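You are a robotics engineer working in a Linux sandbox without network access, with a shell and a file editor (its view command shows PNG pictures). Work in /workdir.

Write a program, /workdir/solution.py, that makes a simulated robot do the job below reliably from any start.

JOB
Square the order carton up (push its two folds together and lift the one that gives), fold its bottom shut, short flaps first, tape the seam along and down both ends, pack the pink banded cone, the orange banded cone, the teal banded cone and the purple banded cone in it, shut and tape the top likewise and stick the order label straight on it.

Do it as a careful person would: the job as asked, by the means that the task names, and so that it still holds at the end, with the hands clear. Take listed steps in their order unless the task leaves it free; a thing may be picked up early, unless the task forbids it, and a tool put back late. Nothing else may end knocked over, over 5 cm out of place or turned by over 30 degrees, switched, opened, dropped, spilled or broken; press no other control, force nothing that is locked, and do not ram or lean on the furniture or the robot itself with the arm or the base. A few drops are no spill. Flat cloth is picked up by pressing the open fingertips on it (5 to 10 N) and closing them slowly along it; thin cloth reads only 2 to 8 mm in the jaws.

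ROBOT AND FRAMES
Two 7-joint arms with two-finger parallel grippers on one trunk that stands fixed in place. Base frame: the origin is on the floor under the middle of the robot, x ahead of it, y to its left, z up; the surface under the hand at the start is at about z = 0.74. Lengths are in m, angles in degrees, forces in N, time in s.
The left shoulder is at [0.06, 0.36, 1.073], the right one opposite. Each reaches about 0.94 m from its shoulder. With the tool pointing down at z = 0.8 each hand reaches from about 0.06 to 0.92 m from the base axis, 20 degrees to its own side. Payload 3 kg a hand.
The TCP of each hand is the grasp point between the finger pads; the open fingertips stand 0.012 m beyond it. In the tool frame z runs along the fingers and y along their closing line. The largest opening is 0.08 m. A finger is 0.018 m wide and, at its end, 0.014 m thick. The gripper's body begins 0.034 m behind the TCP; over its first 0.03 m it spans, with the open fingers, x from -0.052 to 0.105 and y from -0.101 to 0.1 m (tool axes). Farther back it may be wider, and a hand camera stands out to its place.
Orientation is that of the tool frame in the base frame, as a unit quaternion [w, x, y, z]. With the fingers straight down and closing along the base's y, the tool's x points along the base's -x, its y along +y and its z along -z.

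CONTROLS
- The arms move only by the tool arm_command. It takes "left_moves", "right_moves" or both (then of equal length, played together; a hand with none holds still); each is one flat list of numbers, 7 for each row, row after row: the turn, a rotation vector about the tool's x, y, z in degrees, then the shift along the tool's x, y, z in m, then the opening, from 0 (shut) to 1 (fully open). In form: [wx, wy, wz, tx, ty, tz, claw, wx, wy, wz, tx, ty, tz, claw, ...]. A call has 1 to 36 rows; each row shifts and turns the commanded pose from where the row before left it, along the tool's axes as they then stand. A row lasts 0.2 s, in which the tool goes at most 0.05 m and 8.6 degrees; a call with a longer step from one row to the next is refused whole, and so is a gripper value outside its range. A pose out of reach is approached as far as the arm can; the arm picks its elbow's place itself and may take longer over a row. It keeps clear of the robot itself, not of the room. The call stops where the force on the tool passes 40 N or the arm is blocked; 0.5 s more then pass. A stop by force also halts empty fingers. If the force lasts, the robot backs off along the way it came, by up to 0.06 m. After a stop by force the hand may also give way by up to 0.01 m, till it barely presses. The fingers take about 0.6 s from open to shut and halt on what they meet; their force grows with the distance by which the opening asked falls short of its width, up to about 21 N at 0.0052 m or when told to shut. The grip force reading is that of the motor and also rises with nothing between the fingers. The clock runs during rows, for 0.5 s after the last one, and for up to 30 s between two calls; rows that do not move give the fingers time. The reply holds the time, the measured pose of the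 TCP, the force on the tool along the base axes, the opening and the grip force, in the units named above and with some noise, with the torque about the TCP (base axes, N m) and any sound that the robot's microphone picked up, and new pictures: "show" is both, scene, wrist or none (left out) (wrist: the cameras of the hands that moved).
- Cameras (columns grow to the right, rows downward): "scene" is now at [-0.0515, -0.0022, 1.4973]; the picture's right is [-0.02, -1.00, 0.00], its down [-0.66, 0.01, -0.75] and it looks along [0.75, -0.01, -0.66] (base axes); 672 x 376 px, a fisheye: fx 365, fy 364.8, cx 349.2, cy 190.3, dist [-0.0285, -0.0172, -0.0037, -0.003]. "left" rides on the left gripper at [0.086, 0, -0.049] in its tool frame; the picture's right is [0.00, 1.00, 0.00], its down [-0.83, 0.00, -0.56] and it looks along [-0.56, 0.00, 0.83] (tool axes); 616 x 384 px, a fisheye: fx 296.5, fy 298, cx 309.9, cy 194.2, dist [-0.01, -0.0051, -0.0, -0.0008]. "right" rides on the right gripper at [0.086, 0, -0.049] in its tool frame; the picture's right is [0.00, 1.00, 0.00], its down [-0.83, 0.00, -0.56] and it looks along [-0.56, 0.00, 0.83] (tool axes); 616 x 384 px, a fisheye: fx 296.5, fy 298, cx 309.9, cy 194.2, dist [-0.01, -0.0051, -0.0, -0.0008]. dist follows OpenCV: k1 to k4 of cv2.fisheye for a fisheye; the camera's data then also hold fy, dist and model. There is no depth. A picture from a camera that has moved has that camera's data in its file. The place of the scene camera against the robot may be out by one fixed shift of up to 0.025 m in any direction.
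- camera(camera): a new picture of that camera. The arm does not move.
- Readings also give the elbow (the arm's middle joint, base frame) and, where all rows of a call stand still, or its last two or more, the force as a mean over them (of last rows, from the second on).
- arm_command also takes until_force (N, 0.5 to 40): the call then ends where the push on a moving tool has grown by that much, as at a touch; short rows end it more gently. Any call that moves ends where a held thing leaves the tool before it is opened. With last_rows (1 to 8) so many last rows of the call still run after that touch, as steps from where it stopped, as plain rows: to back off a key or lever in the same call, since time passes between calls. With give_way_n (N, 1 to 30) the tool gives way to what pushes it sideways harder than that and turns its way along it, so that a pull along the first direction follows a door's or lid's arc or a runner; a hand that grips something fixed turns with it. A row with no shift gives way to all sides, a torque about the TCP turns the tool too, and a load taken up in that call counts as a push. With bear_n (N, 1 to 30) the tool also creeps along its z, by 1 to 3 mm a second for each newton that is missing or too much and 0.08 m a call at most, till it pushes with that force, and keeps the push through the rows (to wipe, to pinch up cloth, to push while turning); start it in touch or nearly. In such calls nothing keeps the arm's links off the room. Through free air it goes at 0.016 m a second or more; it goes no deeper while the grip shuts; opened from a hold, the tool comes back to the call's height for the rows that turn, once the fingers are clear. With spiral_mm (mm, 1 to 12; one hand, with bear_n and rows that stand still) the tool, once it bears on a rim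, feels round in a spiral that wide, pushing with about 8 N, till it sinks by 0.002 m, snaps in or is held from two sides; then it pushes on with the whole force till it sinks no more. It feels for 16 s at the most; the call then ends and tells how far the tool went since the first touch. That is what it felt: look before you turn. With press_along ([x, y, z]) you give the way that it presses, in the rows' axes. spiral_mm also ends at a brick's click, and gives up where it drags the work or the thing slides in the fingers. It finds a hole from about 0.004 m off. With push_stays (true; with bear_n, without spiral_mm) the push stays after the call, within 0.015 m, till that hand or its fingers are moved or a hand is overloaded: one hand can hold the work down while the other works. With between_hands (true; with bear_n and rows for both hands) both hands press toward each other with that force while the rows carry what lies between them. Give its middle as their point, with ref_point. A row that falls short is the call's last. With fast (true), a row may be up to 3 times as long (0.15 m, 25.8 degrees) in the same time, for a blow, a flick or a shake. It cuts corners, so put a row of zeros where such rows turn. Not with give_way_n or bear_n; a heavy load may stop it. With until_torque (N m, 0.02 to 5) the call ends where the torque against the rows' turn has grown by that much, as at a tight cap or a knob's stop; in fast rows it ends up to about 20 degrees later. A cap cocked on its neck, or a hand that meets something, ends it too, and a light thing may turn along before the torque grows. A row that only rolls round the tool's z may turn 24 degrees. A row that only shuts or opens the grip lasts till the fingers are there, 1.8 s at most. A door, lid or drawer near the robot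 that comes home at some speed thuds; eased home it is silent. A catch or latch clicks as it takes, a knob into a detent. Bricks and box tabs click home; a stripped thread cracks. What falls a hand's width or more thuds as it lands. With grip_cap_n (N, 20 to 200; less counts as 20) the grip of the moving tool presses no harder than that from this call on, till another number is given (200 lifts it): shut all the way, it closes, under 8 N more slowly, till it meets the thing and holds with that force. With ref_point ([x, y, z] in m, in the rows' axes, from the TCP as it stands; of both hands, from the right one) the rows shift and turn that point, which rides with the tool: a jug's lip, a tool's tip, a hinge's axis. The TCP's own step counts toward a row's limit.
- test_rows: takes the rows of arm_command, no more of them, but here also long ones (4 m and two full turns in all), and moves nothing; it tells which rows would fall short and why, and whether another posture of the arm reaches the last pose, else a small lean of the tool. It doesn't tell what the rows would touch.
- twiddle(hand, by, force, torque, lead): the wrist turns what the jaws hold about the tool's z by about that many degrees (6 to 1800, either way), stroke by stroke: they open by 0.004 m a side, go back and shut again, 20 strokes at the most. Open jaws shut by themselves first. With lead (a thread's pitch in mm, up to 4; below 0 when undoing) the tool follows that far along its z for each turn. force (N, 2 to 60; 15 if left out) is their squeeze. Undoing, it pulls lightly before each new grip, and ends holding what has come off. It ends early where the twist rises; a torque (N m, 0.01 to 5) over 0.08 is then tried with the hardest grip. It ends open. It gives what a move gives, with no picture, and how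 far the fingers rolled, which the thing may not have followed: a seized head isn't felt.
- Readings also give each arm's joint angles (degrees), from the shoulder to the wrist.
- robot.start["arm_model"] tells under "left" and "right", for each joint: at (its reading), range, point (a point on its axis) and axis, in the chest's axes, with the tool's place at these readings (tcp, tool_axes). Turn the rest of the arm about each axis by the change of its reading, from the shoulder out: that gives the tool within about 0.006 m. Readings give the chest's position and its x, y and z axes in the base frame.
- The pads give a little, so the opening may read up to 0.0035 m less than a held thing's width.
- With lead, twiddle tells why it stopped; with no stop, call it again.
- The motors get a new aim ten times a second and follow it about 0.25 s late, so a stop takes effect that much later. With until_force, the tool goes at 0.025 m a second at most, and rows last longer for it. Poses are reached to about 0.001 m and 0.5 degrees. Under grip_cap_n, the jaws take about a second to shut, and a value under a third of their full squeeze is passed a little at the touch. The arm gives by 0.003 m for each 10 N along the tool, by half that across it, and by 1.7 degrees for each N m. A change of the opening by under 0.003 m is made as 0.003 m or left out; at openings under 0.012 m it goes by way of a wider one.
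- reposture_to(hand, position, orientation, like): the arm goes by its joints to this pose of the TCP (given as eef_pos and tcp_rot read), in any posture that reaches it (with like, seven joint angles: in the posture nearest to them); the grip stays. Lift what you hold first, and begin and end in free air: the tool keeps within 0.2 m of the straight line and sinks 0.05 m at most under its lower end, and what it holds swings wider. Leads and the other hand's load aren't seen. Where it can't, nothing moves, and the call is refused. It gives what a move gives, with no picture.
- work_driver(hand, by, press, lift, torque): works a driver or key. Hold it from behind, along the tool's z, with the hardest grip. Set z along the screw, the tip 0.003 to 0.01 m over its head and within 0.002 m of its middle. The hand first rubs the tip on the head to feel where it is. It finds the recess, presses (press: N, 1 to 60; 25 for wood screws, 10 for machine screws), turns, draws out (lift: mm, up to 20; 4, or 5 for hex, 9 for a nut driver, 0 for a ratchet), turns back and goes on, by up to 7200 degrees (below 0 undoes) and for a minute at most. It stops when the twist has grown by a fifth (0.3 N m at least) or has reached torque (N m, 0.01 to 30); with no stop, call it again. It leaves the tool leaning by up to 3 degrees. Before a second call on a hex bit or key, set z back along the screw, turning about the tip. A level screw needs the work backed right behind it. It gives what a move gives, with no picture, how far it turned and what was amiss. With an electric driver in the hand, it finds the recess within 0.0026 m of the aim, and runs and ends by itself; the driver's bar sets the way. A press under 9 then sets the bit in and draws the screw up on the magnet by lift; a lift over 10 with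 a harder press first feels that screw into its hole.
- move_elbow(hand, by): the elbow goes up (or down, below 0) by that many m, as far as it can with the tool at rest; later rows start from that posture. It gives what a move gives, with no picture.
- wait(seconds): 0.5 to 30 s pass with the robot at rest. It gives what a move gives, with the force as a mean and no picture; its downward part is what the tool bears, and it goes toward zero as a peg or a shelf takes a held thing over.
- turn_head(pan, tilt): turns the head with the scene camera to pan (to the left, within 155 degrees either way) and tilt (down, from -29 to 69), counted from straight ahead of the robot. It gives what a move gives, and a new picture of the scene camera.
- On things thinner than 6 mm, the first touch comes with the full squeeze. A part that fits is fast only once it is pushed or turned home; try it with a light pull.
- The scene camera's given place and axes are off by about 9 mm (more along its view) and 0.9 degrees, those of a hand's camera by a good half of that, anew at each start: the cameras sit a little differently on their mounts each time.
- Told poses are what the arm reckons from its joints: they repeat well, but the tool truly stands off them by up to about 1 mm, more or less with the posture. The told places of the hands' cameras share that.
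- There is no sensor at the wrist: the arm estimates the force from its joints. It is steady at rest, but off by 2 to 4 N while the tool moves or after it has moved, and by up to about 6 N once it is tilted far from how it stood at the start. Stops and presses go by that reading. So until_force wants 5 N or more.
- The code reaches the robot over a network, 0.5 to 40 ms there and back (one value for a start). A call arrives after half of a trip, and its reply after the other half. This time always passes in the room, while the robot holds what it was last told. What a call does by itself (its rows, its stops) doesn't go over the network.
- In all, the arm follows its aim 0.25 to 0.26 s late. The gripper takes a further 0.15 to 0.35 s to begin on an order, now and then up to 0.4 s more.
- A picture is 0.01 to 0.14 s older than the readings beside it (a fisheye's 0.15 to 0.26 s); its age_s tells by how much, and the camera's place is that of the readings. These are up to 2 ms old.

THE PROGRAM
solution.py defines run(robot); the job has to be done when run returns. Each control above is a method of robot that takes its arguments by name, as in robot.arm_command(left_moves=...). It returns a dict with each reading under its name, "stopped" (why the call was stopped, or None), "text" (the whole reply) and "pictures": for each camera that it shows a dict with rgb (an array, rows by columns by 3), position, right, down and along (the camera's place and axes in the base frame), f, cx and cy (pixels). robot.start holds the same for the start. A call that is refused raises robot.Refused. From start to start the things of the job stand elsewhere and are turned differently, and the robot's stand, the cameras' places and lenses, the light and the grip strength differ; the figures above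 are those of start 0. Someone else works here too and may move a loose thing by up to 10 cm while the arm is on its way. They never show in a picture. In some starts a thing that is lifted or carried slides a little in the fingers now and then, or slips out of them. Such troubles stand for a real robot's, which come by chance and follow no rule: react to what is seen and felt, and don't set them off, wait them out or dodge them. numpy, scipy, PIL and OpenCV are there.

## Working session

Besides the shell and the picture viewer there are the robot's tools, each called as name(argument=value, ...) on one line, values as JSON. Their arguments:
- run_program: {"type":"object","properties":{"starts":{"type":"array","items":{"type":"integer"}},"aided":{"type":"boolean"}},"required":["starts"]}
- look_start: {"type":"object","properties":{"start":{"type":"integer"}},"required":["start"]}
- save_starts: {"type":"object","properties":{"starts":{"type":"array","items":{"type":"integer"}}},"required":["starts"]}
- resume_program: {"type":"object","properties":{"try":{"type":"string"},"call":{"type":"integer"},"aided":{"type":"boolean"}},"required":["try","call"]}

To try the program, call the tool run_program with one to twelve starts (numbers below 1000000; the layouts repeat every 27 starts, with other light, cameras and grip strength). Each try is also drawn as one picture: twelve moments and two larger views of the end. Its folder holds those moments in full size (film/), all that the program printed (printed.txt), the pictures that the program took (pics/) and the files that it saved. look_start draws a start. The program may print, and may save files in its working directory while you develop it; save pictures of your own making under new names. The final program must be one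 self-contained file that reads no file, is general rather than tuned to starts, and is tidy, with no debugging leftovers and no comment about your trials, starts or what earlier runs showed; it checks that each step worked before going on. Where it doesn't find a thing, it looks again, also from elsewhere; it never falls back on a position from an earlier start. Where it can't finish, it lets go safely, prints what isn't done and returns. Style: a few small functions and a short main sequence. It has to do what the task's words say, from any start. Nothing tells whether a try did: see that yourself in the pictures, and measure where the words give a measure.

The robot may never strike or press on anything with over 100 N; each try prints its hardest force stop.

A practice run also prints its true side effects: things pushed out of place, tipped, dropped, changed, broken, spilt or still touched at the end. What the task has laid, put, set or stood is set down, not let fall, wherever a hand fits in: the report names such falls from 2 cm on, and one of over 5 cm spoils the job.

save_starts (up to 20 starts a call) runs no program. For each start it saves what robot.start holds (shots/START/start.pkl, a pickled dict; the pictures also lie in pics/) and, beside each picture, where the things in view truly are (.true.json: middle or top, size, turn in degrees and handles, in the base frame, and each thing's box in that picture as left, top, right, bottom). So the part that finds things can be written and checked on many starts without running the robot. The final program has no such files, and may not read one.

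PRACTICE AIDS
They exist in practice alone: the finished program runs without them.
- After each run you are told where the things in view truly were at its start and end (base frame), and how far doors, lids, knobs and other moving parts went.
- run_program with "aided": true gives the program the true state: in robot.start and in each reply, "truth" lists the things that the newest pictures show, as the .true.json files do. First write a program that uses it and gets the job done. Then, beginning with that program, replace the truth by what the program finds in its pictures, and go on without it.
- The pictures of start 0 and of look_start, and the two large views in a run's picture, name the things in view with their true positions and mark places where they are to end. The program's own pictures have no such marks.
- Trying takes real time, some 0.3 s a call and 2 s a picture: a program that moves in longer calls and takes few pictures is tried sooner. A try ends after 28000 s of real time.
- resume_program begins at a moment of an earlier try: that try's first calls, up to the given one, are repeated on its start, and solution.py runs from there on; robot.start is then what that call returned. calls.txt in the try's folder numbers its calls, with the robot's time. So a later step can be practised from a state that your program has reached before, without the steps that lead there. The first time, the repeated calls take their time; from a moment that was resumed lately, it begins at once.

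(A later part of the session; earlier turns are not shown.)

```bash
cd /workdir; cat src/a_core.py; cat src/dbg.py; cat src/t1.py
```

```text
"""Squares up the order carton, tapes its bottom, packs four cones, tapes its top and labels it."""
from collections import namedtuple

import cv2
import numpy as np
from scipy import ndimage, optimize
from scipy.spatial.transform import Rotation

X, Y, Z = np.eye(3)
SIDE = {"left": 1, "right": -1}
TABLE = 0.74
TIP = 0.012                      # the fingertips stand this far beyond the TCP
LENS = np.array([0.086, 0, -0.049])
LENS_AXES = np.array([[0, -0.8268, -0.5625], [1, 0, 0], [0, -0.5625, 0.8268]])


class Failed(Exception):
    """A step could not be done."""


# ---------------------------------------------------------------- geometry

def vec(*values):
    return np.array(values, float)


def unit(v):
    return np.asarray(v, float) / np.linalg.norm(v)


def sin(degrees):
    return np.sin(np.radians(degrees))


def cos(degrees):
    return np.cos(np.radians(degrees))


def rot(axis, degrees):
    return Rotation.from_rotvec(unit(axis) * np.radians(degrees)).as_matrix()


def frame(z, x):
    """The tool's axes with the fingers along z and the camera's side toward x."""
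    z = unit(z)
    x = unit(x - z * np.dot(x, z))
    return np.column_stack([x, np.cross(z, x), z])


def tip_pose(point, axes):
    return point - TIP * axes[:, 2], axes


def raised(pose, by):
    return pose[0] + Z * by, pose[1]


def view_pose(eye, target, down):
    """The tool's pose that has its camera at eye, looking at target."""
    along = unit(target - eye)
    down = unit(down - along * np.dot(down, along))
    axes = np.column_stack([np.cross(down, along), down, along]) @ LENS_AXES.T
    return eye - axes @ LENS, frame(axes[:, 2], axes[:, 0])


class Spot(namedtuple("Spot", "x y yaw z", defaults=(0.0, TABLE))):
    """A level frame: s is its forward axis and t the one to its left."""

    @property
    def s(self):
        return vec(cos(self.yaw), sin(self.yaw), 0)

    @property
    def t(self):
        return vec(-sin(self.yaw), cos(self.yaw), 0)

    def at(self, s=0.0, t=0.0, z=0.0):
        return vec(self.x, self.y, self.z + z) + self.s * s + self.t * t

    def place(self, points):
        return self.at() + np.asarray(points) @ np.array([self.s, self.t, Z])

    def local(self, points):
        return (np.asarray(points) - self.at()) @ np.array([self.s, self.t, Z]).T

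    def shifted(self, s=0.0, t=0.0, turn=0.0):
        return Spot(*self.at(s, t)[:2], self.yaw + turn, self.z)

    def toward(self, other, part):
        return Spot(*(vec(*self) * (1 - part) + vec(*other) * part))

    def near(self, other, distance, degrees):
        return np.hypot(self.x - other.x, self.y - other.y) < distance and abs(self.yaw - other.yaw) < degrees


# ---------------------------------------------------------------- the robot

class Arm:
    """The kinematics of one arm, to choose a posture that lasts through a whole path."""

    def __init__(self, start, hand):
        model, chest = start["arm_model"][hand], np.array(start["chest position"])
        self.home, self.limits = np.array(model["at"]), np.array(model["range"]) + [4, -4]
        self.points, self.axes = np.array(model["point"]) + chest, np.array([unit(a) for a in model["axis"]])
        self.tool = np.array(model["tcp"]) + chest, np.array(model["tool_axes"]).T

    def forward(self, joints):
        turn, shift, points, axes = np.eye(3), np.zeros(3), [], []
        steps = Rotation.from_rotvec(self.axes * np.radians(joints - self.home)[:, None]).as_matrix()
        for axis, point, step in zip(self.axes, self.points, steps):
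            points.append(turn @ point + shift)
            axes.append(turn @ axis)
            turn, shift = turn @ step, shift + turn @ (point - step @ point)
        return turn @ self.tool[0] + shift, turn @ self.tool[1], np.array(points), np.array(axes)

    def inverse(self, pose, joints):
        for _ in range(30):
            tcp, tool, points, axes = self.forward(joints)
            error = np.r_[pose[0] - tcp, 0.3 * Rotation.from_matrix(pose[1] @ tool.T).as_rotvec()]
            jacobian = np.vstack([np.cross(axes, tcp - points).T, 0.3 * axes.T])
            inverse = jacobian.T @ np.linalg.inv(jacobian @ jacobian.T + 1e-4 * np.eye(6))
            elbow_up = vec(0, 0, -0.3 * np.radians(joints[2]), 0, 0, 0, 0)
            step = np.degrees(inverse @ error + (np.eye(7) - inverse @ jacobian) @ elbow_up)
            joints = np.clip(joints + step * min(1, 25 / (np.abs(step).max() + 1e-9)), *self.limits.T)
            if np.abs(step).max() < 0.2:
                break
        return joints, np.linalg.norm(error)

    def posture(self, path):
        """The joint angles at the path's first pose from which the rest is the easiest."""
        choices = []
        for seed in ((10, 15, 0, 115, roll, 60, spin) for roll in (-90, 0, 90) for spin in (-150, -45, 60)):
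            joints = first = self.inverse(path[0], vec(*seed))[0]
            cost = 0
            for pose in path:
                joints, error = self.inverse(pose, joints)
                margin = min((joints - self.limits[:, 0]).min(), (self.limits[:, 1] - joints).min())
                cost += 100 * error + (abs(joints[2]) + abs(joints[4])) / 300 + max(0, 16 - margin) / 30
            choices.append((cost, list(first)))
        return min(choices)[1]


class Bot:
    """The robot, moved by poses (position, axes) in the base frame."""

    def __init__(self, robot):
        self.robot, self.reply, self.heard = robot, robot.start, ""
        self.arms = {hand: Arm(robot.start, hand) for hand in SIDE}
        self.aim = {hand: self.pose(hand) for hand in SIDE}
        self.claw = {hand: min(1.0, self.opening(hand) / 0.08) for hand in SIDE}
        self.mount = {hand: np.zeros(6) for hand in SIDE}

    def pose(self, hand):
        w, *xyz = self.reply[hand + "_tcp_rot"]
        return vec(*self.reply[hand + "_eef_pos"]), Rotation.from_quat([*xyz, w]).as_matrix()

    def force(self, hand):
        return vec(*self.reply[hand + "_force"])

    def opening(self, hand):
        return self.reply[hand + "_opening"]

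    def lag(self, hand):
        """How far the hand stands off its commanded place."""
        return self.pose(hand)[0] - self.aim[hand][0]

    def call(self, control, **arguments):
        self.reply = getattr(self.robot, control)(**arguments)
        self.heard += "".join(line for line in self.reply["text"].splitlines() if line.startswith("heard"))
        return not self.reply["stopped"]

    def rows(self, paths, step, turn):
        """Straight paths cut into rows of equal number: for each hand a list of (row, pose after it)."""
        now, rows = dict(self.aim), {hand: [] for hand in paths}
        for goals in zip(*paths.values()):
            legs = {hand: (goal[0] - now[hand][0], Rotation.from_matrix(now[hand][1].T @ goal[1]).as_rotvec())
                    for hand, goal in zip(paths, goals)}
            count = int(max(max(np.linalg.norm(shift) / step, np.degrees(np.linalg.norm(spin)) / turn)
                            for shift, spin in legs.values()) * 0.999) + 1
            for hand, (shift, spin) in legs.items():
                for _ in range(count):
                    position, axes = now[hand]
                    now[hand] = position + shift / count, axes @ Rotation.from_rotvec(spin / count).as_matrix()
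                    rows[hand].append(([*np.degrees(spin / count), *(axes.T @ shift / count), self.claw[hand]], now[hand]))
        return rows

    def move(self, paths, step=0.045, turn=8, claw=None, **options):
        """Plays a pose or a list of poses for each hand named; False if that was stopped."""
        paths = {hand: path if isinstance(path, list) else [path] for hand, path in paths.items()}
        if claw is not None:
            self.claw.update(dict.fromkeys(paths, claw))
        rows = self.rows(paths, step, turn)
        for first in range(0, len(rows[next(iter(rows))]), 36):
            part = {hand: rows[hand][first:first + 36] for hand in rows}
            moves = {hand + "_moves": [float(v) for row, _ in part[hand] for v in row] for hand in part}
            free = self.call("arm_command", **moves, **options)
            self.aim.update({hand: part[hand][-1][1] if free else self.pose(hand) for hand in part})
            if not free:
                return False
        return True

    def shift(self, shifts, **options):
        return self.move({hand: (self.aim[hand][0] + by, self.aim[hand][1]) for hand, by in shifts.items()}, **options)

    def grip(self, hand, claw):
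        self.shift({hand: 0 * Z}, claw=claw)
        return self.opening(hand)

    def clear(self, *hands):
        """Takes the hands up and out to their own sides, above everything on the table."""
        self.move({hand: [raised(self.aim[hand], max(0, 1.09 - self.aim[hand][0][2])),
                          (self.perch(hand), self.aim[hand][1])] for hand in hands})

    @staticmethod
    def perch(hand):
        return vec(0.5, 0.27 * SIDE[hand], 1.18)

    def fly(self, paths, claw=None):
        """Goes by way of the perch to the first pose of each path, in a posture that suits the whole path."""
        paths = {hand: path if isinstance(path, list) else [path] for hand, path in paths.items()}
        self.clear(*paths)
        for hand, path in paths.items():
            pose = self.perch(hand), path[0][1]
            x, y, z, w = Rotation.from_matrix(pose[1]).as_quat().tolist()
            try:
                free = self.call("reposture_to", hand=hand, position=pose[0].tolist(), orientation=[w, x, y, z],
                                 like=[float(v) for v in self.arms[hand].posture([pose] + path)])
                self.aim[hand] = pose if free else self.pose(hand)
            except self.robot.Refused:
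                self.move({hand: pose})
        self.move({hand: path[0] for hand, path in paths.items()}, claw=claw)

    def picture(self, hand):
        self.call("wait", seconds=0.5)
        data = self.robot.camera(camera=hand)["pictures"][hand]
        return Picture(data, self.mount[hand])


# ---------------------------------------------------------------- pictures

class Picture:
    """A fisheye picture; mount is the camera's true turn and shift from its told place, in its own axes."""

    def __init__(self, data, mount):
        self.data, self.rgb = data, np.asarray(data["rgb"], np.float32)
        axes = np.array([data["right"], data["down"], data["along"]], float).T
        self.eye = np.array(data["position"]) + axes @ mount[3:]
        self.axes = axes @ Rotation.from_rotvec(mount[:3]).as_matrix()
        self.focal, self.centre = vec(data["f"], data["fy"]), vec(data["cx"], data["cy"])

    def stretch(self, angle):
        return 1 + sum(k * angle ** (2 * n + 2) for n, k in enumerate(self.data["dist"]))

    def pixels(self, points):
        seen = (np.asarray(points) - self.eye) @ self.axes
        radius = np.hypot(seen[..., :1], seen[..., 1:2]) + 1e-9
        angle = np.arctan2(radius, seen[..., 2:])
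        return self.centre + self.focal * seen[..., :2] / radius * angle * self.stretch(np.minimum(angle, 1.5))

    def points(self, pixels, z):
        """Where the pixels' rays meet the level z."""
        flat = (np.asarray(pixels, float) - self.centre) / self.focal
        angle = radius = np.linalg.norm(flat, axis=-1, keepdims=True) + 1e-9
        for _ in range(6):
            angle = radius / self.stretch(angle)
        rays = np.concatenate([flat / radius * np.sin(angle), np.cos(angle)], -1) @ self.axes.T
        return self.eye + rays * (z - self.eye[2]) / rays[..., 2:]

    def sample(self, points, image=None):
        """The image's values at the points; nan outside the picture."""
        image = self.rgb if image is None else image
        pixels = self.pixels(points).astype(np.float32)
        grid = pixels.reshape(-1, pixels.shape[-2], 2)
        values = cv2.remap(image, grid, None, cv2.INTER_LINEAR, borderValue=[np.nan] * 4)
        return values.reshape(pixels.shape[:-1] + image.shape[2:])

# ---- debugging
import pickle, sys, time
np.set_printoptions(precision=4, suppress=True, linewidth=220)
TRUTH = {}; LOG = open('log.txt', 'w'); NPIC = [0]
def log(*a): print(*a, file=LOG, flush=True)
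def where():
    f = sys._getframe(2); names = []
    while f and f.f_code.co_name != 'run':
        if f.f_code.co_name not in ('call', 'dcall', 'move', 'shift', 'dmove', '<lambda>'): names.append(f.f_code.co_name)
        f = f.f_back
    return '/'.join(names[::-1])
_move, _call, _picture = Bot.move, Bot.call, Bot.picture
def note(rep):
    for t in rep.get('truth') or []:
        if isinstance(t, dict): TRUTH[t['name']] = t
def dcall(self, control, **a):
    self.n = getattr(self, 'n', 0) + 1
    try: r = _call(self, control, **a)
    except Exception as e: log('REFUSED', control, str(e)[:150]); raise
    if control == 'reposture_to': log('  swing', a['hand'], np.round(a['like']), 'got', np.round(self.reply[a['hand'] + '_joint angles']), self.reply['stopped'] or '')
    return r
def dmove(self, paths, *a, **k):
    r = _move(self, paths, *a, **k); rep = self.reply; s = '[%d %.0f] %s' % (self.n, rep['clock'], where())
    for h, path in paths.items():
        q, Q = path[-1] if isinstance(path, list) else path; p, R = self.pose(h)
        ang = np.degrees(np.linalg.norm(Rotation.from_matrix(R.T @ Q).as_rotvec()))
        s += ' | %s %s e%s a%.0f F%s o%.0f' % (h[0], ','.join('%.0f' % v for v in p * 1000), ','.join('%.0f' % v for v in (p - q) * 1000), ang, ','.join('%.0f' % v for v in self.force(h)), self.opening(h) * 1000)
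        if ang > 4 or np.linalg.norm(p - q) > .015: s += ' !q' + ','.join('%.0f' % v for v in rep[h + '_joint angles'])
    log(s, (rep['stopped'] or '')[:70], *[l for l in rep['text'].split('\n') if l.startswith('heard')]); return r
def dpicture(self, hand):
    self.call('wait', seconds=0.5); self.n += 1
    rep = self.robot.camera(camera=hand); data = rep['pictures'][hand]; TRUTH.clear(); note(rep); NPIC[0] += 1
    tag = where().replace('/', '.')
    pickle.dump(dict(data=data, mount=self.mount[hand], truth=dict(TRUTH), hand=hand), open('p%03d_%s_%s.pkl' % (NPIC[0], tag, hand), 'wb'))
    log('  pic', NPIC[0], tag, hand, ' '.join('%s=%.0f' % (''.join(w[0] for w in n[13:].split()), t['now']) for n, t in sorted(TRUTH.items()) if 'now' in t))
    p = Picture(data, self.mount[hand]); p.truth = dict(TRUTH); return p
Bot.move, Bot.call, Bot.picture = dmove, dcall, dpicture
def survey_views(hand):
    k = SIDE[hand]
    views = [view_pose(vec(0.43, 0.25 * k, 1.27), vec(0.64, 0.22 * k, TABLE), X),
             view_pose(vec(0.55, 0.42 * k, 1.2), vec(0.58, 0.15 * k, TABLE), -Y * k),
             view_pose(vec(0.5, 0.12 * k, 1.16), vec(0.62, 0.32 * k, TABLE), X * 0.6 + Y * k * 0.8)]
    return views if k > 0 else [views[0], views[2], views[1]]
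def run(robot):
    bot = Bot(robot)
    bot.fly({h: survey_views(h) for h in SIDE}, claw=1)
    for i in range(3):
        bot.move({h: survey_views(h)[i] for h in SIDE})
        for h in SIDE: bot.picture(h)
```

```bash
cd /workdir; cat dev/base.py dev/dbg.py dev/steps.py
```

```text
import numpy as np, cv2, json, pickle, time
from scipy.spatial.transform import Rotation as Rot
np.set_printoptions(precision=4, suppress=True, linewidth=200)
A = lambda *a: np.array(a, float)
X, Y, Z = np.eye(3)
def unit(v):
    v = np.asarray(v, float); return v / np.linalg.norm(v)
def rot(axis, deg): return Rot.from_rotvec(unit(axis) * np.radians(deg)).as_matrix()
def frame(z, x):
    z = unit(z); x = unit(np.asarray(x, float) - z * np.dot(x, z)); return np.column_stack([x, np.cross(z, x), z])
DOWN = frame(-Z, -X)
def q2R(q): return Rot.from_quat([q[1], q[2], q[3], q[0]]).as_matrix()
def R2q(R):
    q = Rot.from_matrix(R).as_quat(); return [float(q[3]), float(q[0]), float(q[1]), float(q[2])]
CAMP = A(0.086, 0, -0.049)
CAMR = np.column_stack([A(0, 1, 0), unit(A(-0.8268, 0, -0.5625)), unit(A(-0.5625, 0, 0.8268))])
def look_pose(eye, target, down):
    a = unit(np.asarray(target) - eye); d = unit(np.asarray(down, float) - a * np.dot(down, a)); r = np.cross(d, a)
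    R = np.column_stack([r, d, a]) @ CAMR.T
    return np.asarray(eye) - R @ CAMP, R
class Bot:
    def __init__(s, robot):
        s.r = robot; s.last = robot.start; s.claw = {h: min(1, robot.start[h + '_opening'] / 0.08) for h in ('left', 'right')}
        s.truth = {}; s.n = 0; s.take(robot.start); s.aim={h:s.pose(h) for h in s.claw}
    def take(s, rep):
        if 'left_eef_pos' in rep: s.last = rep
        for t in rep.get('truth') or []:
            if isinstance(t, dict): s.truth[t['name']] = t
        return rep
    def pose(s, h): return np.array(s.last[h + '_eef_pos']), q2R(s.last[h + '_tcp_rot'])
    def force(s, h): return np.array(s.last[h + '_force'])
    def rows(s, h, path):
        p, R = s.aim[h]; out = []
        for (q, Q, c) in path:
            out.append(list(np.degrees(Rot.from_matrix(R.T @ Q).as_rotvec())) + list(R.T @ (q - p)) + [c]); p, R = q, Q
        return out
    def interp(s, hands, step=0.045, turn=8):
        """hands: {h: [(p,R[,claw]), ...]} of equal length"""
        cur = {h: (*s.aim[h], s.claw[h]) for h in hands}; out = {h: [] for h in hands}
        for k in range(len(next(iter(hands.values())))):
            n = 1; tg = {}
            for h in hands:
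                w = hands[h][k]; p, R, c = cur[h]
                q = p if w[0] is None else np.asarray(w[0], float); Q = R if len(w) < 2 or w[1] is None else w[1]; cc = w[2] if len(w) > 2 else c
                rv = Rot.from_matrix(R.T @ Q).as_rotvec(); tg[h] = (q, Q, cc, rv)
                n = max(n, int(np.ceil(np.linalg.norm(q - p) / step - 1e-6)), int(np.ceil(np.degrees(np.linalg.norm(rv)) / turn - 1e-6)))
            for h in hands:
                p, R, c = cur[h]; q, Q, cc, rv = tg[h]
                for i in range(1, n + 1): out[h].append((p + (q - p) * i / n, R @ Rot.from_rotvec(rv * i / n).as_matrix(), cc))
                cur[h] = (q, Q, cc)
        return out
    def go(s, step=0.045, turn=8, show=None, left=None, right=None, **kw):
        hands = {h: w for h, w in (('left', left), ('right', right)) if w is not None}
        hands = {h: (w if isinstance(w, list) else [w]) for h, w in hands.items()}
        paths = s.interp(hands, step, turn); n = len(next(iter(paths.values())))
        for i in range(0, n, 36):
            a = {h + '_moves': [float(v) for r in s.rows(h, paths[h][i:i + 36]) for v in r] for h in hands}
            if show and i + 36 >= n: a['show'] = show
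            rep = s.take(s.r.arm_command(**a, **kw))
            for h in hands: s.claw[h] = paths[h][min(n, i + 36) - 1][2]
            for h in hands: s.aim[h] = s.pose(h) if rep['stopped'] else paths[h][min(n, i + 36) - 1][:2]
            if rep['stopped']: break
        for h in hands:
            p, R = s.pose(h); q, Q, _ = paths[h][-1]
            print(f"[{rep['clock']:.1f}] {h[0]} p{p} e{np.round((p-q)*1000,1)} a{np.degrees(np.linalg.norm(Rot.from_matrix(R.T@Q).as_rotvec())):.1f} F{s.force(h)} o{rep[h+'_opening']} g{rep[h+'_finger_force']}", (rep['stopped'] or '')[:110], [l for l in rep['text'].split('\n') if 'sound' in l or 'heard' in l] or '', [l for l in rep['text'].split('\n') if ':' not in l[:22]] if np.linalg.norm(p-q)>.02 and not rep['stopped'] else '')
        return rep
    def mv(s, h, *w, **kw): return s.go(**{h: tuple(w)}, **kw)
    def pic(s, c, name=None):
        rep = s.take(s.r.camera(camera=c)); p = rep['pictures'][c]
        if name: pickle.dump(p, open(name + '.pkl', 'wb'))
        return p
    def tr(s, key=''):
        for n, t in s.truth.items():
            if key in n: print('   T', {k: v for k, v in t.items() if k not in ('box', 'moves', 'shut_open')})
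def walls(b, cam='scene'):
    b.truth={}; b.pic(cam)
    t=b.truth.get('order carton inside',{})
    print('    ', ' '.join('%s=%s'%(''.join(w[0] for w in n[13:].split()),t['now']) for n,t in sorted(b.truth.items()) if 'now' in t), t.get('top'), t.get('yaw'))
def carton(b):
    t=b.truth['order carton inside']; u=rot(Z,t['yaw'])@X; w=np.cross(Z,u)
    c=np.array(t['top'])+w*0.055; c[2]=0.742
    return c,u,w
def tilt(d,deg): return frame(unit(d)*np.cos(np.radians(deg))-Z*np.sin(np.radians(deg)),Z)
def tip(p,R,c=None):
    return (np.asarray(p)-.012*R[:,2],R) if c is None else (np.asarray(p)-.012*R[:,2],R,c)
def sd(a): return np.sin(np.radians(a))
def cd(a): return np.cos(np.radians(a))
def boxf(b,h=.197):
    walls(b); P={}; s=None
    for k in ('left','right','front','back'):
        for n,t in b.truth.items():
            if n.startswith('order carton '+k):
                P[k]=np.array(t['centre'] if 'wall' in n else t['pivot'])
                if k in ('front','back') and 'flap' in n: s=unit(t['axis'])
    if 'left' in P and 'right' in P: c=(P['left']+P['right'])/2; s=unit((P['left']-P['right'])*A(1,1,0))
    else: c=(P['front']+P['back'])/2
    s=s*np.sign(s[0]); c[2]=.74+h; print('     box',c,np.degrees(np.arctan2(s[1],s[0])).round(1))
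    return c,s,np.cross(Z,s)
def qs(b): print('     q',b.last['left_joint angles'],b.last['right_joint angles'])
def ff(b):
    r=b.r.wait(seconds=.5); print('     F',r['left_force'],r['right_force'])
def on_flap(hinge,out,a,r,R,gap=0,finger=0):
    d=Z*cd(a)-out*sd(a); n=out*cd(a)+Z*sd(a)
    p=hinge+r*d+n*(.002+gap+abs(n@R[:,0])*.009+abs(n@R[:,1])*.007)
    return p-.012*R[:,2]+finger*.047*R[:,1]*np.sign(R[:,1]@out),R,1
def both(b,P,**k): return b.go(left=[p[0] for p in P],right=[p[1] for p in P],**k)
ROLLER=A(-.182,-.033,0)
def gun_pose(roller,t,lean):
    R=rot(t,lean)@frame(-t,Z); return roller-R@ROLLER,R
def gs(b):
    r=b.r.wait(seconds=.5); print('     F',r['left_force'],'T',r['left_torque'],r['left_opening'],'R',r['right_force'])
def axes(psi): s=rot(Z,psi)@X; return s,np.cross(Z,s)
def short_flaps(b,c,s,c2=None,s2=None,a0=0):
    def at(c,s,a,gap=0,dz=0):
        t=np.cross(Z,s); r=np.interp(a,(0,90,170),(.058,.04,.033))
        RL=rot(t,5)@frame(-Z,t*cd(20)+s*sd(20)); RR=rot(Z,180)@RL
        return on_flap(c+s*.107+Z*(dz-.004),s,a,r,RL,gap,1),on_flap(c-s*.107+Z*(dz-.004),-s,a,r,RR,gap,1)
    l,r=at(c,s,0,.015,.06); swing(b,'left',*l[:2]); swing(b,'right',*r[:2])
    both(b,[at(c,s,0,.015,.06),at(c,s,0,.015)])
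    both(b,[at(c,s,a) for a in (0,15,30,45,60,75,90,105,120,135,145)],step=.02)
    if c2 is not None:
        both(b,[at(c+(c2-c)*k,unit(s+(s2-s)*k),145) for k in (.25,.5,.75,1)],step=.02,turn=3); c,s=c2,s2
    both(b,[at(c,s,155)]); walls(b)
    both(b,[at(c,s,a) for a in (140,120,90)]+[at(c,s,90,.08)],step=.02)
def long_flaps(b,c,s):
    t=np.cross(Z,s); RL=frame(-Z*sd(63)-t*cd(63),t); RR=rot(Z,180)@RL
    def at(a,r,gap=0,dz=0): return on_flap(c+t*.077+Z*dz,t,a,r,RL,gap),on_flap(c-t*.077+Z*dz,-t,a,r,RR,gap)
    b.go(left=(b.pose('left')[0]+t*.12+Z*.05,),right=(b.pose('right')[0]-t*.12+Z*.05,))
    l,r=at(0,.058,.02,.08); swing(b,'left',*l[:2]); swing(b,'right',*r[:2])
    both(b,[at(0,.058,.015)])
    both(b,[at(a,.058-.016*a/90) for a in (0,15,30,45,60,75,90)]+[at(90,.042,-.008)],step=.02); ff(b); walls(b)
    both(b,[at(a,.042) for a in (75,60)]+[at(45,.04,.04,.08)],step=.02)
def holder(c,s,sh,dz,kap=55,lam=48):
    d=rot(Z,kap)@s; R=frame(d*sd(lam)-Z*cd(lam),d); return tip(c+s*sh+Z*(.002+.009*sd(lam)+dz)+d*.009*cd(lam),R,1)
def flip(b,c,s,c2=None,s2=None,grip=.007):
    t=np.cross(Z,s); c2=c if c2 is None else c2; s2=s if s2 is None else s2
    def at(ph,z,gap=-grip,k=0):
        cc=c+(c2-c)*k; ss=unit(s+(s2-s)*k); t=np.cross(Z,ss); out=[]
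        for o in (t,-t):
            tau=np.interp(ph,(0,40,120,180),(15,0,0,-35)); R=rot(t,ph)@frame(-o*cd(tau)-Z*sd(tau),-Z)
            out.append(tip(A(cc[0],cc[1],z)+o*(.079+.009*abs(sd(tau))+gap),R,1))
        return out
    l,r=at(0,1.05,.04); swing(b,'left',*l[:2],like=[14,16,0,133,95,45,-141]); swing(b,'right',*r[:2],like=[19,35,0,102,66,64,-131])
    both(b,[at(0,1.05,.04),at(0,.895,.02)]); both(b,[at(0,.895)],step=.005); ff(b); walls(b)
    both(b,[at(0,.93)],step=.01); ff(b); walls(b)
    both(b,[at(ph,np.interp(ph,(0,30,150,180),(.93,.98,.98,.9)),k=ph/180) for ph in range(15,91,15)]); ff(b); walls(b)
    both(b,[at(ph,np.interp(ph,(0,30,150,180),(.93,.98,.98,.9)),k=ph/180) for ph in range(105,181,15)]); ff(b); walls(b)
    both(b,[at(180,.81,k=1)],step=.02); both(b,[at(180,.793,k=1)],step=.005); ff(b); walls(b)
    both(b,[at(180,.793,.02,k=1)],step=.005); both(b,[at(180,1.05,.05,k=1)]); walls(b)
def in_flap(hinge,out,a,r,R,gap=0,finger=0):
    d=Z*cd(a)+out*sd(a); n=-out*cd(a)+Z*sd(a)
    p=hinge+r*d+n*(.002+gap+abs(n@R[:,0])*.009+abs(n@R[:,1])*.007)
    return p-.012*R[:,2]+finger*.047*R[:,1]*np.sign(R[:,1]@out),R,1
def splay(b,c,s):
    t=np.cross(Z,s); RL=frame(-Z*cd(15)-t*sd(15),t); RR=rot(Z,180)@RL
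    def at(a,gap=0,dz=0): return in_flap(c+t*.077+Z*dz,t,a,.058,RL,gap),in_flap(c-t*.077+Z*dz,-t,a,.058,RR,gap)
    l,r=at(0,.0,.07); swing(b,'left',*l[:2]); swing(b,'right',*r[:2]); both(b,[at(0,.004,.07),at(0,.004)],step=.02)
    both(b,[at(a) for a in range(15,106,15)],step=.02); ff(b); walls(b)
    both(b,[at(a) for a in (90,70)]+[at(50,.01,.1)],step=.02); walls(b)
    RL=rot(t,5)@frame(-Z,t*cd(20)+s*sd(20)); RR=rot(Z,180)@RL
    def at(a,gap=0,dz=0): return in_flap(c+s*.107+Z*(dz-.004),s,a,.058,RL,gap,1),in_flap(c-s*.107+Z*(dz-.004),-s,a,.058,RR,gap,1)
    b.go(left=(b.aim['left'][0]+t*.1,),right=(b.aim['right'][0]-t*.1,))
    l,r=at(0,.01,.07); swing(b,'left',*l[:2]); swing(b,'right',*r[:2]); both(b,[at(0,.01,.07),at(0,.01)],step=.02)
    both(b,[at(a) for a in range(15,106,15)],step=.02); ff(b); walls(b)
    both(b,[at(a) for a in (90,70)]+[at(50,.01,.1)],step=.02); walls(b)
def pack(b,c,s,name,ds,dt):
    t=np.cross(Z,s); p=np.array(b.truth[name]['centre']); p[2]=.826
    R=rot(s,-(5-dt*333))@frame(-Z,-t)
    swing(b,'right',p+Z*.17,R); b.mv('right',p+Z*.06,R,.8); b.mv('right',p,R,step=.02); b.mv('right',None,None,0)
    Q=rot(t,-7*np.sign(ds)); g=A(c[0],c[1],.748)+s*ds+t*dt+Q@Z*.086
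    b.go(right=[(p+Z*.2,R),(g+Z*.2,Q@R)]); b.mv('right',g+Z*.03); b.mv('right',g,step=.005); ff(b); walls(b)
    b.mv('right',None,None,.56); b.mv('right',g+Z*.15,show='wrist'); walls(b); b.tr(name)

def splay_short(b,c,s):
    t=np.cross(Z,s); RL=rot(t,5)@frame(-Z,t*cd(20)+s*sd(20)); RR=rot(Z,180)@RL
    def at(a,gap=0,dz=0): return in_flap(c+s*.107+Z*(dz-.004),s,a,.058,RL,gap,1),in_flap(c-s*.107+Z*(dz-.004),-s,a,.058,RR,gap,1)
    l,r=at(0,.01,.07); swing(b,'left',*l[:2]); swing(b,'right',*r[:2]); both(b,[at(0,.01,.07),at(0,.01)],step=.02)
    both(b,[at(a) for a in range(15,61,15)],step=.02); ff(b); walls(b)
    both(b,[at(a) for a in (40,20)]+[at(20,.01,.08)],step=.02); walls(b)
def out_flap(hinge,out,a,r,R,gap=0,finger=0):
    lean=np.degrees(np.arcsin(-R[:,2]@out))
    return on_flap(hinge,out,a,r,R,gap+(.075-r)*np.tan(np.radians(max(0,-a-lean))),finger)
def close_short(b,c,s,a0):
    t=np.cross(Z,s); RL=rot(t,5)@frame(-Z,t*cd(20)+s*sd(20)); RR=rot(Z,180)@RL
    def at(a,gap=0,dz=0):
        r=np.interp(a,(0,90,170),(.058,.04,.033))
        return out_flap(c+s*.107+Z*(dz-.004),s,a,r,RL,gap,1),out_flap(c-s*.107+Z*(dz-.004),-s,a,r,RR,gap,1)
    l,r=at(a0,.012,.06); swing(b,'left',*l[:2]); swing(b,'right',*r[:2])
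    both(b,[at(a0,.012,.06),at(a0,.012)])
    both(b,[at(a) for a in np.linspace(a0,160,14)],step=.02); ff(b); walls(b); both(b,[at(170)]); ff(b); walls(b)
    both(b,[at(a) for a in (140,120,90)]+[at(90,.1)],step=.02); walls(b)

F180=rot(Z,180)
def pin(c,s,sh,tt,kap,lam,dz=0):
    t=np.cross(Z,s); d=rot(Z,kap)@s; R=frame(d*sd(lam)-Z*cd(lam),-d); return tip(c+s*sh+t*tt+Z*(.002+.009*sd(lam)+dz),R,1)
def close_long(b,c,s,a0):
    t=np.cross(Z,s); RL=frame(-Z*sd(63)-t*cd(63),t); RR=rot(Z,180)@RL
    def at(a,gap=0,dz=0):
        r=np.interp(a,(0,90),(.058,.038))
        return out_flap(c+t*.077+Z*dz,t,a,r,RL,gap),out_flap(c-t*.077+Z*dz,-t,a,r,RR,gap)
    b.go(left=(b.pose('left')[0]+t*.12+Z*.05,),right=(b.pose('right')[0]-t*.12+Z*.05,))
    l,r=at(a0,.015); swing(b,'left',l[0]-l[1][:,2]*.11,l[1]); swing(b,'right',r[0]-r[1][:,2]*.11,r[1])
    both(b,[at(a0,.015)])
    both(b,[at(a) for a in np.linspace(a0,90,12)]+[at(90,-.004)],step=.02); ff(b); walls(b); assert b.truth['order carton front top flap']['now']>85
    b.go(left=pin(c,s,0,.043,-90,38,-.008),right=pin(c,s,0,-.039,90,30,.002),step=.01); ff(b); walls(b)
    b.go(right=[pin(c,s,.045,-.02,100,30,.002),pin(c,s,.045,0,115,30,.002)],step=.01,turn=4); ff(b); walls(b)
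    b.mv('right',*pin(c,s,.045,0,115,30,-.011),step=.005); ff(b)
    b.go(left=[pin(c,s,0,.06,-90,38,.03),pin(c,s,0,.15,-90,38,.12)]); ff(b); walls(b)
def tape(b,c,s,near=-8,far=52):
    t=np.cross(Z,s)
    def g(x,z,l,y=0): p,R=gun_pose(c+s*x+t*y+Z*z,t,l); return p,R@F180
    swing(b,'left',*g(-.02,.06,0,.16))
    b.go(left=[g(-.06,.04,0,.04),g(-.135,.03,near),g(-.135,-.055,near)]); b.mv('left',*g(-.113,-.055,near),step=.005); gs(b); qs(b)
    b.mv('left',*g(-.113,-.005,near),step=.005); gs(b)
    b.go(left=[g(-.104-.009*cd(a),-.001+.010*sd(a),near) for a in (30,60,90)]+[g(-.07,.009,near)],step=.005); gs(b); walls(b)
    p=b.aim['right'][0]; b.go(right=[(p+Z*.025,),pin(c,s,0,-.058,90,38,.02)]); walls(b); b.mv('right',*pin(c,s,0,-.058,90,38,-.011),step=.01); ff(b); qs(b)
    b.go(left=[g(0,.010,15),g(.09,.010,35),g(.105,.010,42)],step=.008); gs(b); walls(b)
    b.go(left=[g(.105+.010*sd(a),.010*cd(a),42+(far-42)*a/90) for a in (30,60,90)]+[g(.116,-.055,far)],step=.005); gs(b); qs(b); walls(b)
    b.mv('left',*g(.116,-.055,36),turn=3); gs(b)
    b.mv('left',*g(.135,-.055,40),step=.005); gs(b)
    b.mv('left',*g(.135,.05,25),step=.01); gs(b); walls(b)
    b.mv('right',*pin(c,s,0,-.09,90,38,.08))
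```

```bash
cd /workdir; cat dev/e4.py dev/e5.py dev/e10.py dev/e28.py dev/e29.py dev/off.py cam.py mont.py; ls runs/047_start2 runs/047_start2/pics; cat runs/047_start2/log.txt
```

```text
def run(robot):
    b = Bot(robot)
    u=rot(Z,-89)@X
    p0=b.pose('right')[0]
    for i in range(4):
        r=robot.wait(seconds=15); print(r['right_force'],r['left_force']); walls(b)
    for i in range(1,6):
        b.mv('right',p0+u*.015*i-Z*.001*i*i,None,step=.005); r=robot.wait(seconds=.5); print(r['right_force'],r['left_force']); walls(b)
    b.mv('right',b.pose('right')[0]+u*.05,None,step=.01); walls(b)
def run(robot):
    b = Bot(robot)
    b.go(left=(b.pose('left')[0]+Y*.01+Z*.25,),right=(b.pose('right')[0]+Z*.2,))
    b.go(left=(A(.5,.42,1.1),),right=(A(.45,-.2,1.05),))
    walls(b); c,u,w=carton(b); th=np.radians(b.truth['order carton left wall']['now'])
    D=c-u*.105+.15*(u*np.cos(th)+Z*np.sin(th))+Z*.004
    g=D+u*.06-w*(.135-.018)+Z*.008
    R=frame(w*np.cos(np.radians(25))-Z*np.sin(np.radians(25)),u)
    b.mv('right',g-R[:,2]*.07+Z*.08,R,.6); print(b.last['right_joint angles'])
    b.mv('right',g-R[:,2]*.05,R,.6,show='both')
    b.mv('right',g,R,.6,step=.02); b.mv('right',None,None,0); walls(b)
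    P=c+w*.135; P=P+u*np.dot(g-P,u); P[2]=.74
    path=[]
    for k in range(1,13):
        a=7.5*k; Q=rot(-u,a)
        path.append((P+Q@(g-P)-w*.2*k/12+Z*.015*min(1,k/4),rot(-u,a*65/90)@R,0))
    b.go(right=path[:6]); walls(b); b.tr('bottom flap')
    b.go(right=path[6:]); walls(b); b.tr('bottom flap')
    p,R=b.pose('right')
    b.mv('right',A(.6,.03,p[2]),rot(Z,-18)@R); 
    b.mv('right',b.pose('right')[0]-Z*.013,None,step=.01); walls(b)
    b.mv('right',None,None,.5); walls(b)
    b.mv('right',b.pose('right')[0]+Z*.1);b.mv('right',A(.55,-.35,1.1)); walls(b); b.tr('carton')
def run(robot):
    b = Bot(robot)
    m=A(.552,.055,.905); e0=unit(A(.0238,-1,0)); m2=A(.61,.05,.905)
    def at(t,az,back=0,o=.008,m=m):
        e=rot(Z,az)@e0
        d=np.sqrt(.21**2+.15**2+2*.21*.15*cd(t))/2+.002-o/2/np.tan(np.radians(t/2))+.012+back
        return dict(left=(m-e*d,tilt(e,12),o/.08),right=(m+e*d,tilt(-e,12),o/.08))
    b.go(**at(125,0),step=.01)
    b.go(**at(125,-12,m=(m+m2)/2),step=.02,turn=4); b.go(**at(125,-24,m=m2),step=.02,turn=4); qs(b); walls(b)
    b.go(**at(138,-24,m=m2),step=.005); ff(b); walls(b)
    b.go(**at(80,-24,.01,m=m2),step=.01); walls(b)
    e=rot(Z,-24)@e0
    b.go(left=(m2-e*.2+Z*.2,),right=(m2+e*.2+Z*.2,))
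    c,s,t=boxf(b)
    RL=rot(t,8)@frame(-Z*cd(20)-t*sd(20),-t); RR=rot(t,-8)@frame(-Z*cd(20)+t*sd(20),t)
    def at(a,r=.058,dz=0,o=0):
        v=s*(.105-r*sd(a)+(.002+o)*cd(a))+Z*(-.004+r*cd(a)+.002*sd(a)+dz)
        yl=RL[:,1]*np.sign(RL[:,1]@s); yr=RR[:,1]*np.sign(RR[:,1]@-s)
        return tip(c+v+yl*.054,RL,1),tip(c+v*A(-1,-1,1)+yr*.054,RR,1)
    def both(P,**k): b.go(left=[p[0] for p in P],right=[p[1] for p in P],**k)
    l,r=at(0,dz=.06,o=.015); swing(b,'left',*l[:2]); swing(b,'right',*r[:2])
    both([at(0,dz=.06,o=.015)]); both([at(0,o=.015)],show='both'); qs(b); ff(b)
    for aa in ((0,15,30),(45,60),(75,90),(105,),(115,),(125,)):
        both([at(a,.058-.012*min(1,a/60)) for a in aa],step=.02); ff(b); walls(b)
    both([at(90,.05,.1,.03)],step=.02); ff(b); boxf(b)
def run(robot):
    b = Bot(robot); c=A(.599,.065,.863); s,t=axes(18)
    b.go(left=(A(.6,.35,1.05),))
    e=A(.708,-.175,.815); d=X; w=np.cross(Z,d)
    swing(b,'right',*look_pose(e-d*.06+Z*.17,e+d*.03,-d)); b.pic('right')
    def hand(p,d,tau): return p,frame(d*cd(tau)-Z*sd(tau),-np.cross(Z,d))
    p,R=hand(e+d*.006,d,35)
    swing(b,'right',p-R[:,2]*.03+Z*.1-d*.03,R); qs(b)
    b.mv('right',p-d*.05,R,.4); b.pic('right'); b.mv('right',p,R,.4,step=.01); b.pic('right'); b.mv('right',None,None,0); b.pic('right'); walls(b,'right'); b.tr('order label')
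    b.mv('right',p+Z*.01-d*.01,step=.005); b.pic('right'); b.mv('right',p+Z*.05-d*.03,step=.005); b.pic('right'); b.mv('right',p+Z*.15-d*.05,step=.01); walls(b,'right'); b.tr('order label'); b.pic('scene')
def run(robot):
    b = Bot(robot); b.claw['right']=0; c=A(.5985,.065,.865); s,t=axes(18.5)
    def hand(x,z,tau): return c-t*.037+s*x+Z*z,frame(s*cd(tau)-Z*sd(tau),-t)
    def see(): b.pic('left'); b.tr('order label')
    b.mv('right',*hand(-.043,.03,48),step=.005); see()
    b.mv('right',None,None,.2); see()
    b.mv('right',*hand(-.055,.034,52),step=.005); see()
    b.mv('right',*hand(-.075,.04,55),step=.005); see()
    b.mv('right',*hand(-.09,.06,55),step=.005); see()
    b.mv('right',*hand(-.06,.1,55),0); see()
    R=frame(-Z,-t)
    b.mv('right',*tip(c-t*.037+s*.045+Z*.05,R)); b.mv('right',*tip(c-t*.037+s*.045-Z*.003,R),step=.01); see()
    b.mv('right',*tip(c-t*.037-s*.045-Z*.003,R),step=.005); see()
    b.mv('right',*tip(c-t*.037-s*.045+Z*.08,R),step=.01); see()
import pickle
import sys; sys.path.append("/workdir")
for f in ('base','start','kin','dbg'): exec(open('/workdir/dev/%s.py'%f).read())
L,R_=Arm(START,'left'),Arm(START,'right')
T0=pickle.load(open('/workdir/truth0.pkl','rb'))
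def margin(arm,q): return min((q-arm.lim[:,0]).min(),(arm.lim[:,1]-q).min())
def seg(a,b,r,n): return [(*(a+(b-a)*k/max(1,n-1)),r) for k in range(n)]
def spheres(arm,q,side=1,o=.08):
    p,R,P,AX=arm.fk(np.array(q,float)); w=P[5]; f=AX[4]*np.sign(AX[4]@(w-P[3])); a6=AX[5]; S=[]
    S+=seg(P[1],P[3],.07,5)+seg(P[3],w-f*.22,.065,4)+seg(w-f*.2+a6*.06*side,w+a6*.085*side,.042,6)+seg(w,w+a6*.03*side,.052,2)
    j=p-R[:,2]*.2104; S+=seg(j-R[:,2]*.03,p-R[:,2]*.125,.047,4)
    for z in (-.058,-.075): S+=seg(p+R@A(0,-.078,z),p+R@A(0,.078,z),.026,7)
    S+=[(*(p+R@A(.095,0,-.062)),.022),(*(p+R@A(-.035,0,-.062)),.02)]
    for y in (-1,1): S+=seg(p+R@A(0,y*(o/2+.008),.003),p+R@A(0,y*(o/2+.012),-.03),.011,3)
    return np.array(S)
def gun_spheres(p,R):
    g=lambda x,y,z=0: p+R@A(-.182-x,-.033+y,z)
    S=seg(g(-.283,.033),g(-.17,.033),.021,7)+seg(g(0,0,-.014),g(0,0,.014),.014,3)
    for a in range(0,360,45): S+=seg(g(-.108+.04*cd(a),.057+.04*sd(a),-.014),g(-.108+.04*cd(a),.057+.04*sd(a),.016),.016,2)
    return np.array(S)
def gapS(S,T): return (np.linalg.norm(S[:,None,:3]-T[None,:,:3],axis=2)-S[:,None,3]-T[None,:,3]).min()
def chain(arm,P,q=None):
    k=len(P)//2
    if q is None: q,e=arm.best(*P[k][:2])
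    out=[None]*len(P)
    for rng in (range(k,len(P)),range(k,-1,-1)):
        qq=q
        for i in rng: qq,e=arm.ik(P[i][0],P[i][1],qq,25); out[i]=(qq,e)
    return out
import json, numpy as np, cv2
np.set_printoptions(precision=4, suppress=True, linewidth=200)
def load(f):
    c=json.load(open(f.replace('.png','.json'))); c['rgb']=cv2.imread(f)[:,:,::-1].copy()
    for k in ('position','right','down','along'): c[k]=np.array(c[k])
    return c
def rays(c,uv):
    uv=np.asarray(uv,float).reshape(-1,2)
    x=(uv[:,0]-c['cx'])/c['f']; y=(uv[:,1]-c['cy'])/c['fy']; rd=np.hypot(x,y)+1e-12; th=rd.copy(); k=c['dist']
    for _ in range(8): th=rd/(1+k[0]*th**2+k[1]*th**4+k[2]*th**6+k[3]*th**8)
    s=np.sin(th)/rd
    return np.outer(x*s,c['right'])+np.outer(y*s,c['down'])+np.outer(np.cos(th),c['along'])
def proj(c,P):
    d=np.asarray(P,float)-c['position']; x=d@c['right']; y=d@c['down']; z=d@c['along']; r=np.hypot(x,y)+1e-12; th=np.arctan2(r,z); k=c['dist']
    td=th*(1+k[0]*th**2+k[1]*th**4+k[2]*th**6+k[3]*th**8)
    return np.stack([c['cx']+c['f']*td*x/r,c['cy']+c['fy']*td*y/r],-1)
def ortho(c,o,eu,ev,nu,nv,res):
    u,v=np.meshgrid(np.arange(nu)*res,np.arange(nv)*res)
    P=np.asarray(o)+u[...,None]*np.asarray(eu)+v[...,None]*np.asarray(ev)
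    uv=proj(c,P).astype(np.float32)
    return cv2.remap(c['rgb'],uv[...,0],uv[...,1],cv2.INTER_CUBIC)
def grid(im,res,u0,v0,su=1,sv=1,step=0.01):
    im=im.copy()
    for ax,(a0,s,n) in enumerate(((u0,su,im.shape[1]),(v0,sv,im.shape[0]))):
        lo,hi=sorted((a0,a0+s*n*res))
        for k in range(int(np.ceil(lo/step)),int(hi/step)+1):
            i=int(round((k*step-a0)*s/res))
            if i<0 or i>=n: continue
            if ax==0: im[:,i]=im[:,i]*0.7+np.array([0,255,255])*0.3; cv2.putText(im,'%d'%round(k*step*1000),(i+1,10),0,0.35,(255,255,0),1)
            else: im[i]=im[i]*0.7+np.array([0,255,255])*0.3; cv2.putText(im,'%d'%round(k*step*1000),(0,i-1),0,0.35,(255,255,0),1)
    return im
import sys, cv2, numpy as np
def mont(files, out, cols=3, scale=1.0, crop=None):
    ims=[]
    for f in files:
        im=cv2.imread(f) if isinstance(f,str) else f
        if crop: im=im[crop[1]:crop[3],crop[0]:crop[2]]
        im=cv2.resize(im,None,fx=scale,fy=scale,interpolation=cv2.INTER_CUBIC if scale>1 else cv2.INTER_AREA)
        if isinstance(f,str): cv2.putText(im,f[-26:],(4,14),0,0.45,(0,255,255),1)
        ims.append(im)
    h=max(i.shape[0] for i in ims); w=max(i.shape[1] for i in ims)
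    rows=(len(ims)+cols-1)//cols
    M=np.zeros((rows*h,cols*w,3),np.uint8)
    for k,i in enumerate(ims):
        M[k//cols*h:k//cols*h+i.shape[0],k%cols*w:k%cols*w+i.shape[1]]=i
    cv2.imwrite(out,M)
if __name__=='__main__':
    mont(sys.argv[4:],sys.argv[1],int(sys.argv[2]),float(sys.argv[3]))
runs/047_start2:
calls.txt
film
film.png
log.txt
p001__left.pkl
p002__right.pkl
p003__left.pkl
p004__right.pkl
p005__left.pkl
p006__right.pkl
pics
printed.txt
solution.py

runs/047_start2/pics:
000_left.json
000_left.png
000_right.json
000_right.png
000_scene.json
000_scene.png
008_left.json
008_left.png
010_right.json
010_right.png
014_left.json
014_left.png
016_right.json
016_right.png
020_left.json
020_left.png
022_right.json
022_right.png
[1 1] fly/clear | l 500,270,1180 e-1,-0,0 a0 F-0,1,1 o80 | r 500,-270,1180 e-0,-0,-0 a0 F1,1,-2 o80 
  swing left [  9. -12.  -0. 114.   5.  90.   8.] got [  5. -12.   4. 114.   6.  90.   8.] 
  swing right [ 10. -12.  -0. 114.   5.  90.   8.] got [  6. -13.   3. 115.   6.  90.   8.] 
[4 4] fly | l 503,246,1204 e-0,0,0 a0 F-2,1,-1 o80 | r 503,-245,1203 e0,1,-0 a0 F-1,2,-2 o80 
[5 5]  | l 502,247,1204 e-1,0,0 a0 F-2,1,0 o80 | r 503,-246,1203 e0,1,-0 a0 F-2,2,-1 o80 
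  pic 1  left 
  pic 2  right 
[10 10]  | l 553,337,1145 e-0,-0,-1 a0 F-1,0,2 o80 | r 546,-186,1103 e0,0,-0 a0 F-1,0,0 o80 
  pic 3  left bbf=0 bw=178 fbf=0 ftf=0 lbf=0 ltf=0 lw=2
  pic 4  right fbf=0 ftf=0 lbf=0 ltf=0 lw=2 rbf=-0 rw=2
[15 17]  | l 546,186,1104 e-0,-0,0 a0 F-1,0,0 o80 | r 553,-337,1145 e-0,1,-0 a0 F-2,2,-2 o80 
  pic 5  left bbf=0 btf=0 bw=178 fbf=0 ftf=0 lbf=0 ltf=0 lw=2 rbf=-0 rw=2
  pic 6  right bbf=0 btf=0 bw=178 fbf=0 ftf=0 lbf=0 ltf=0 lw=2 rbf=-0 rw=2
```

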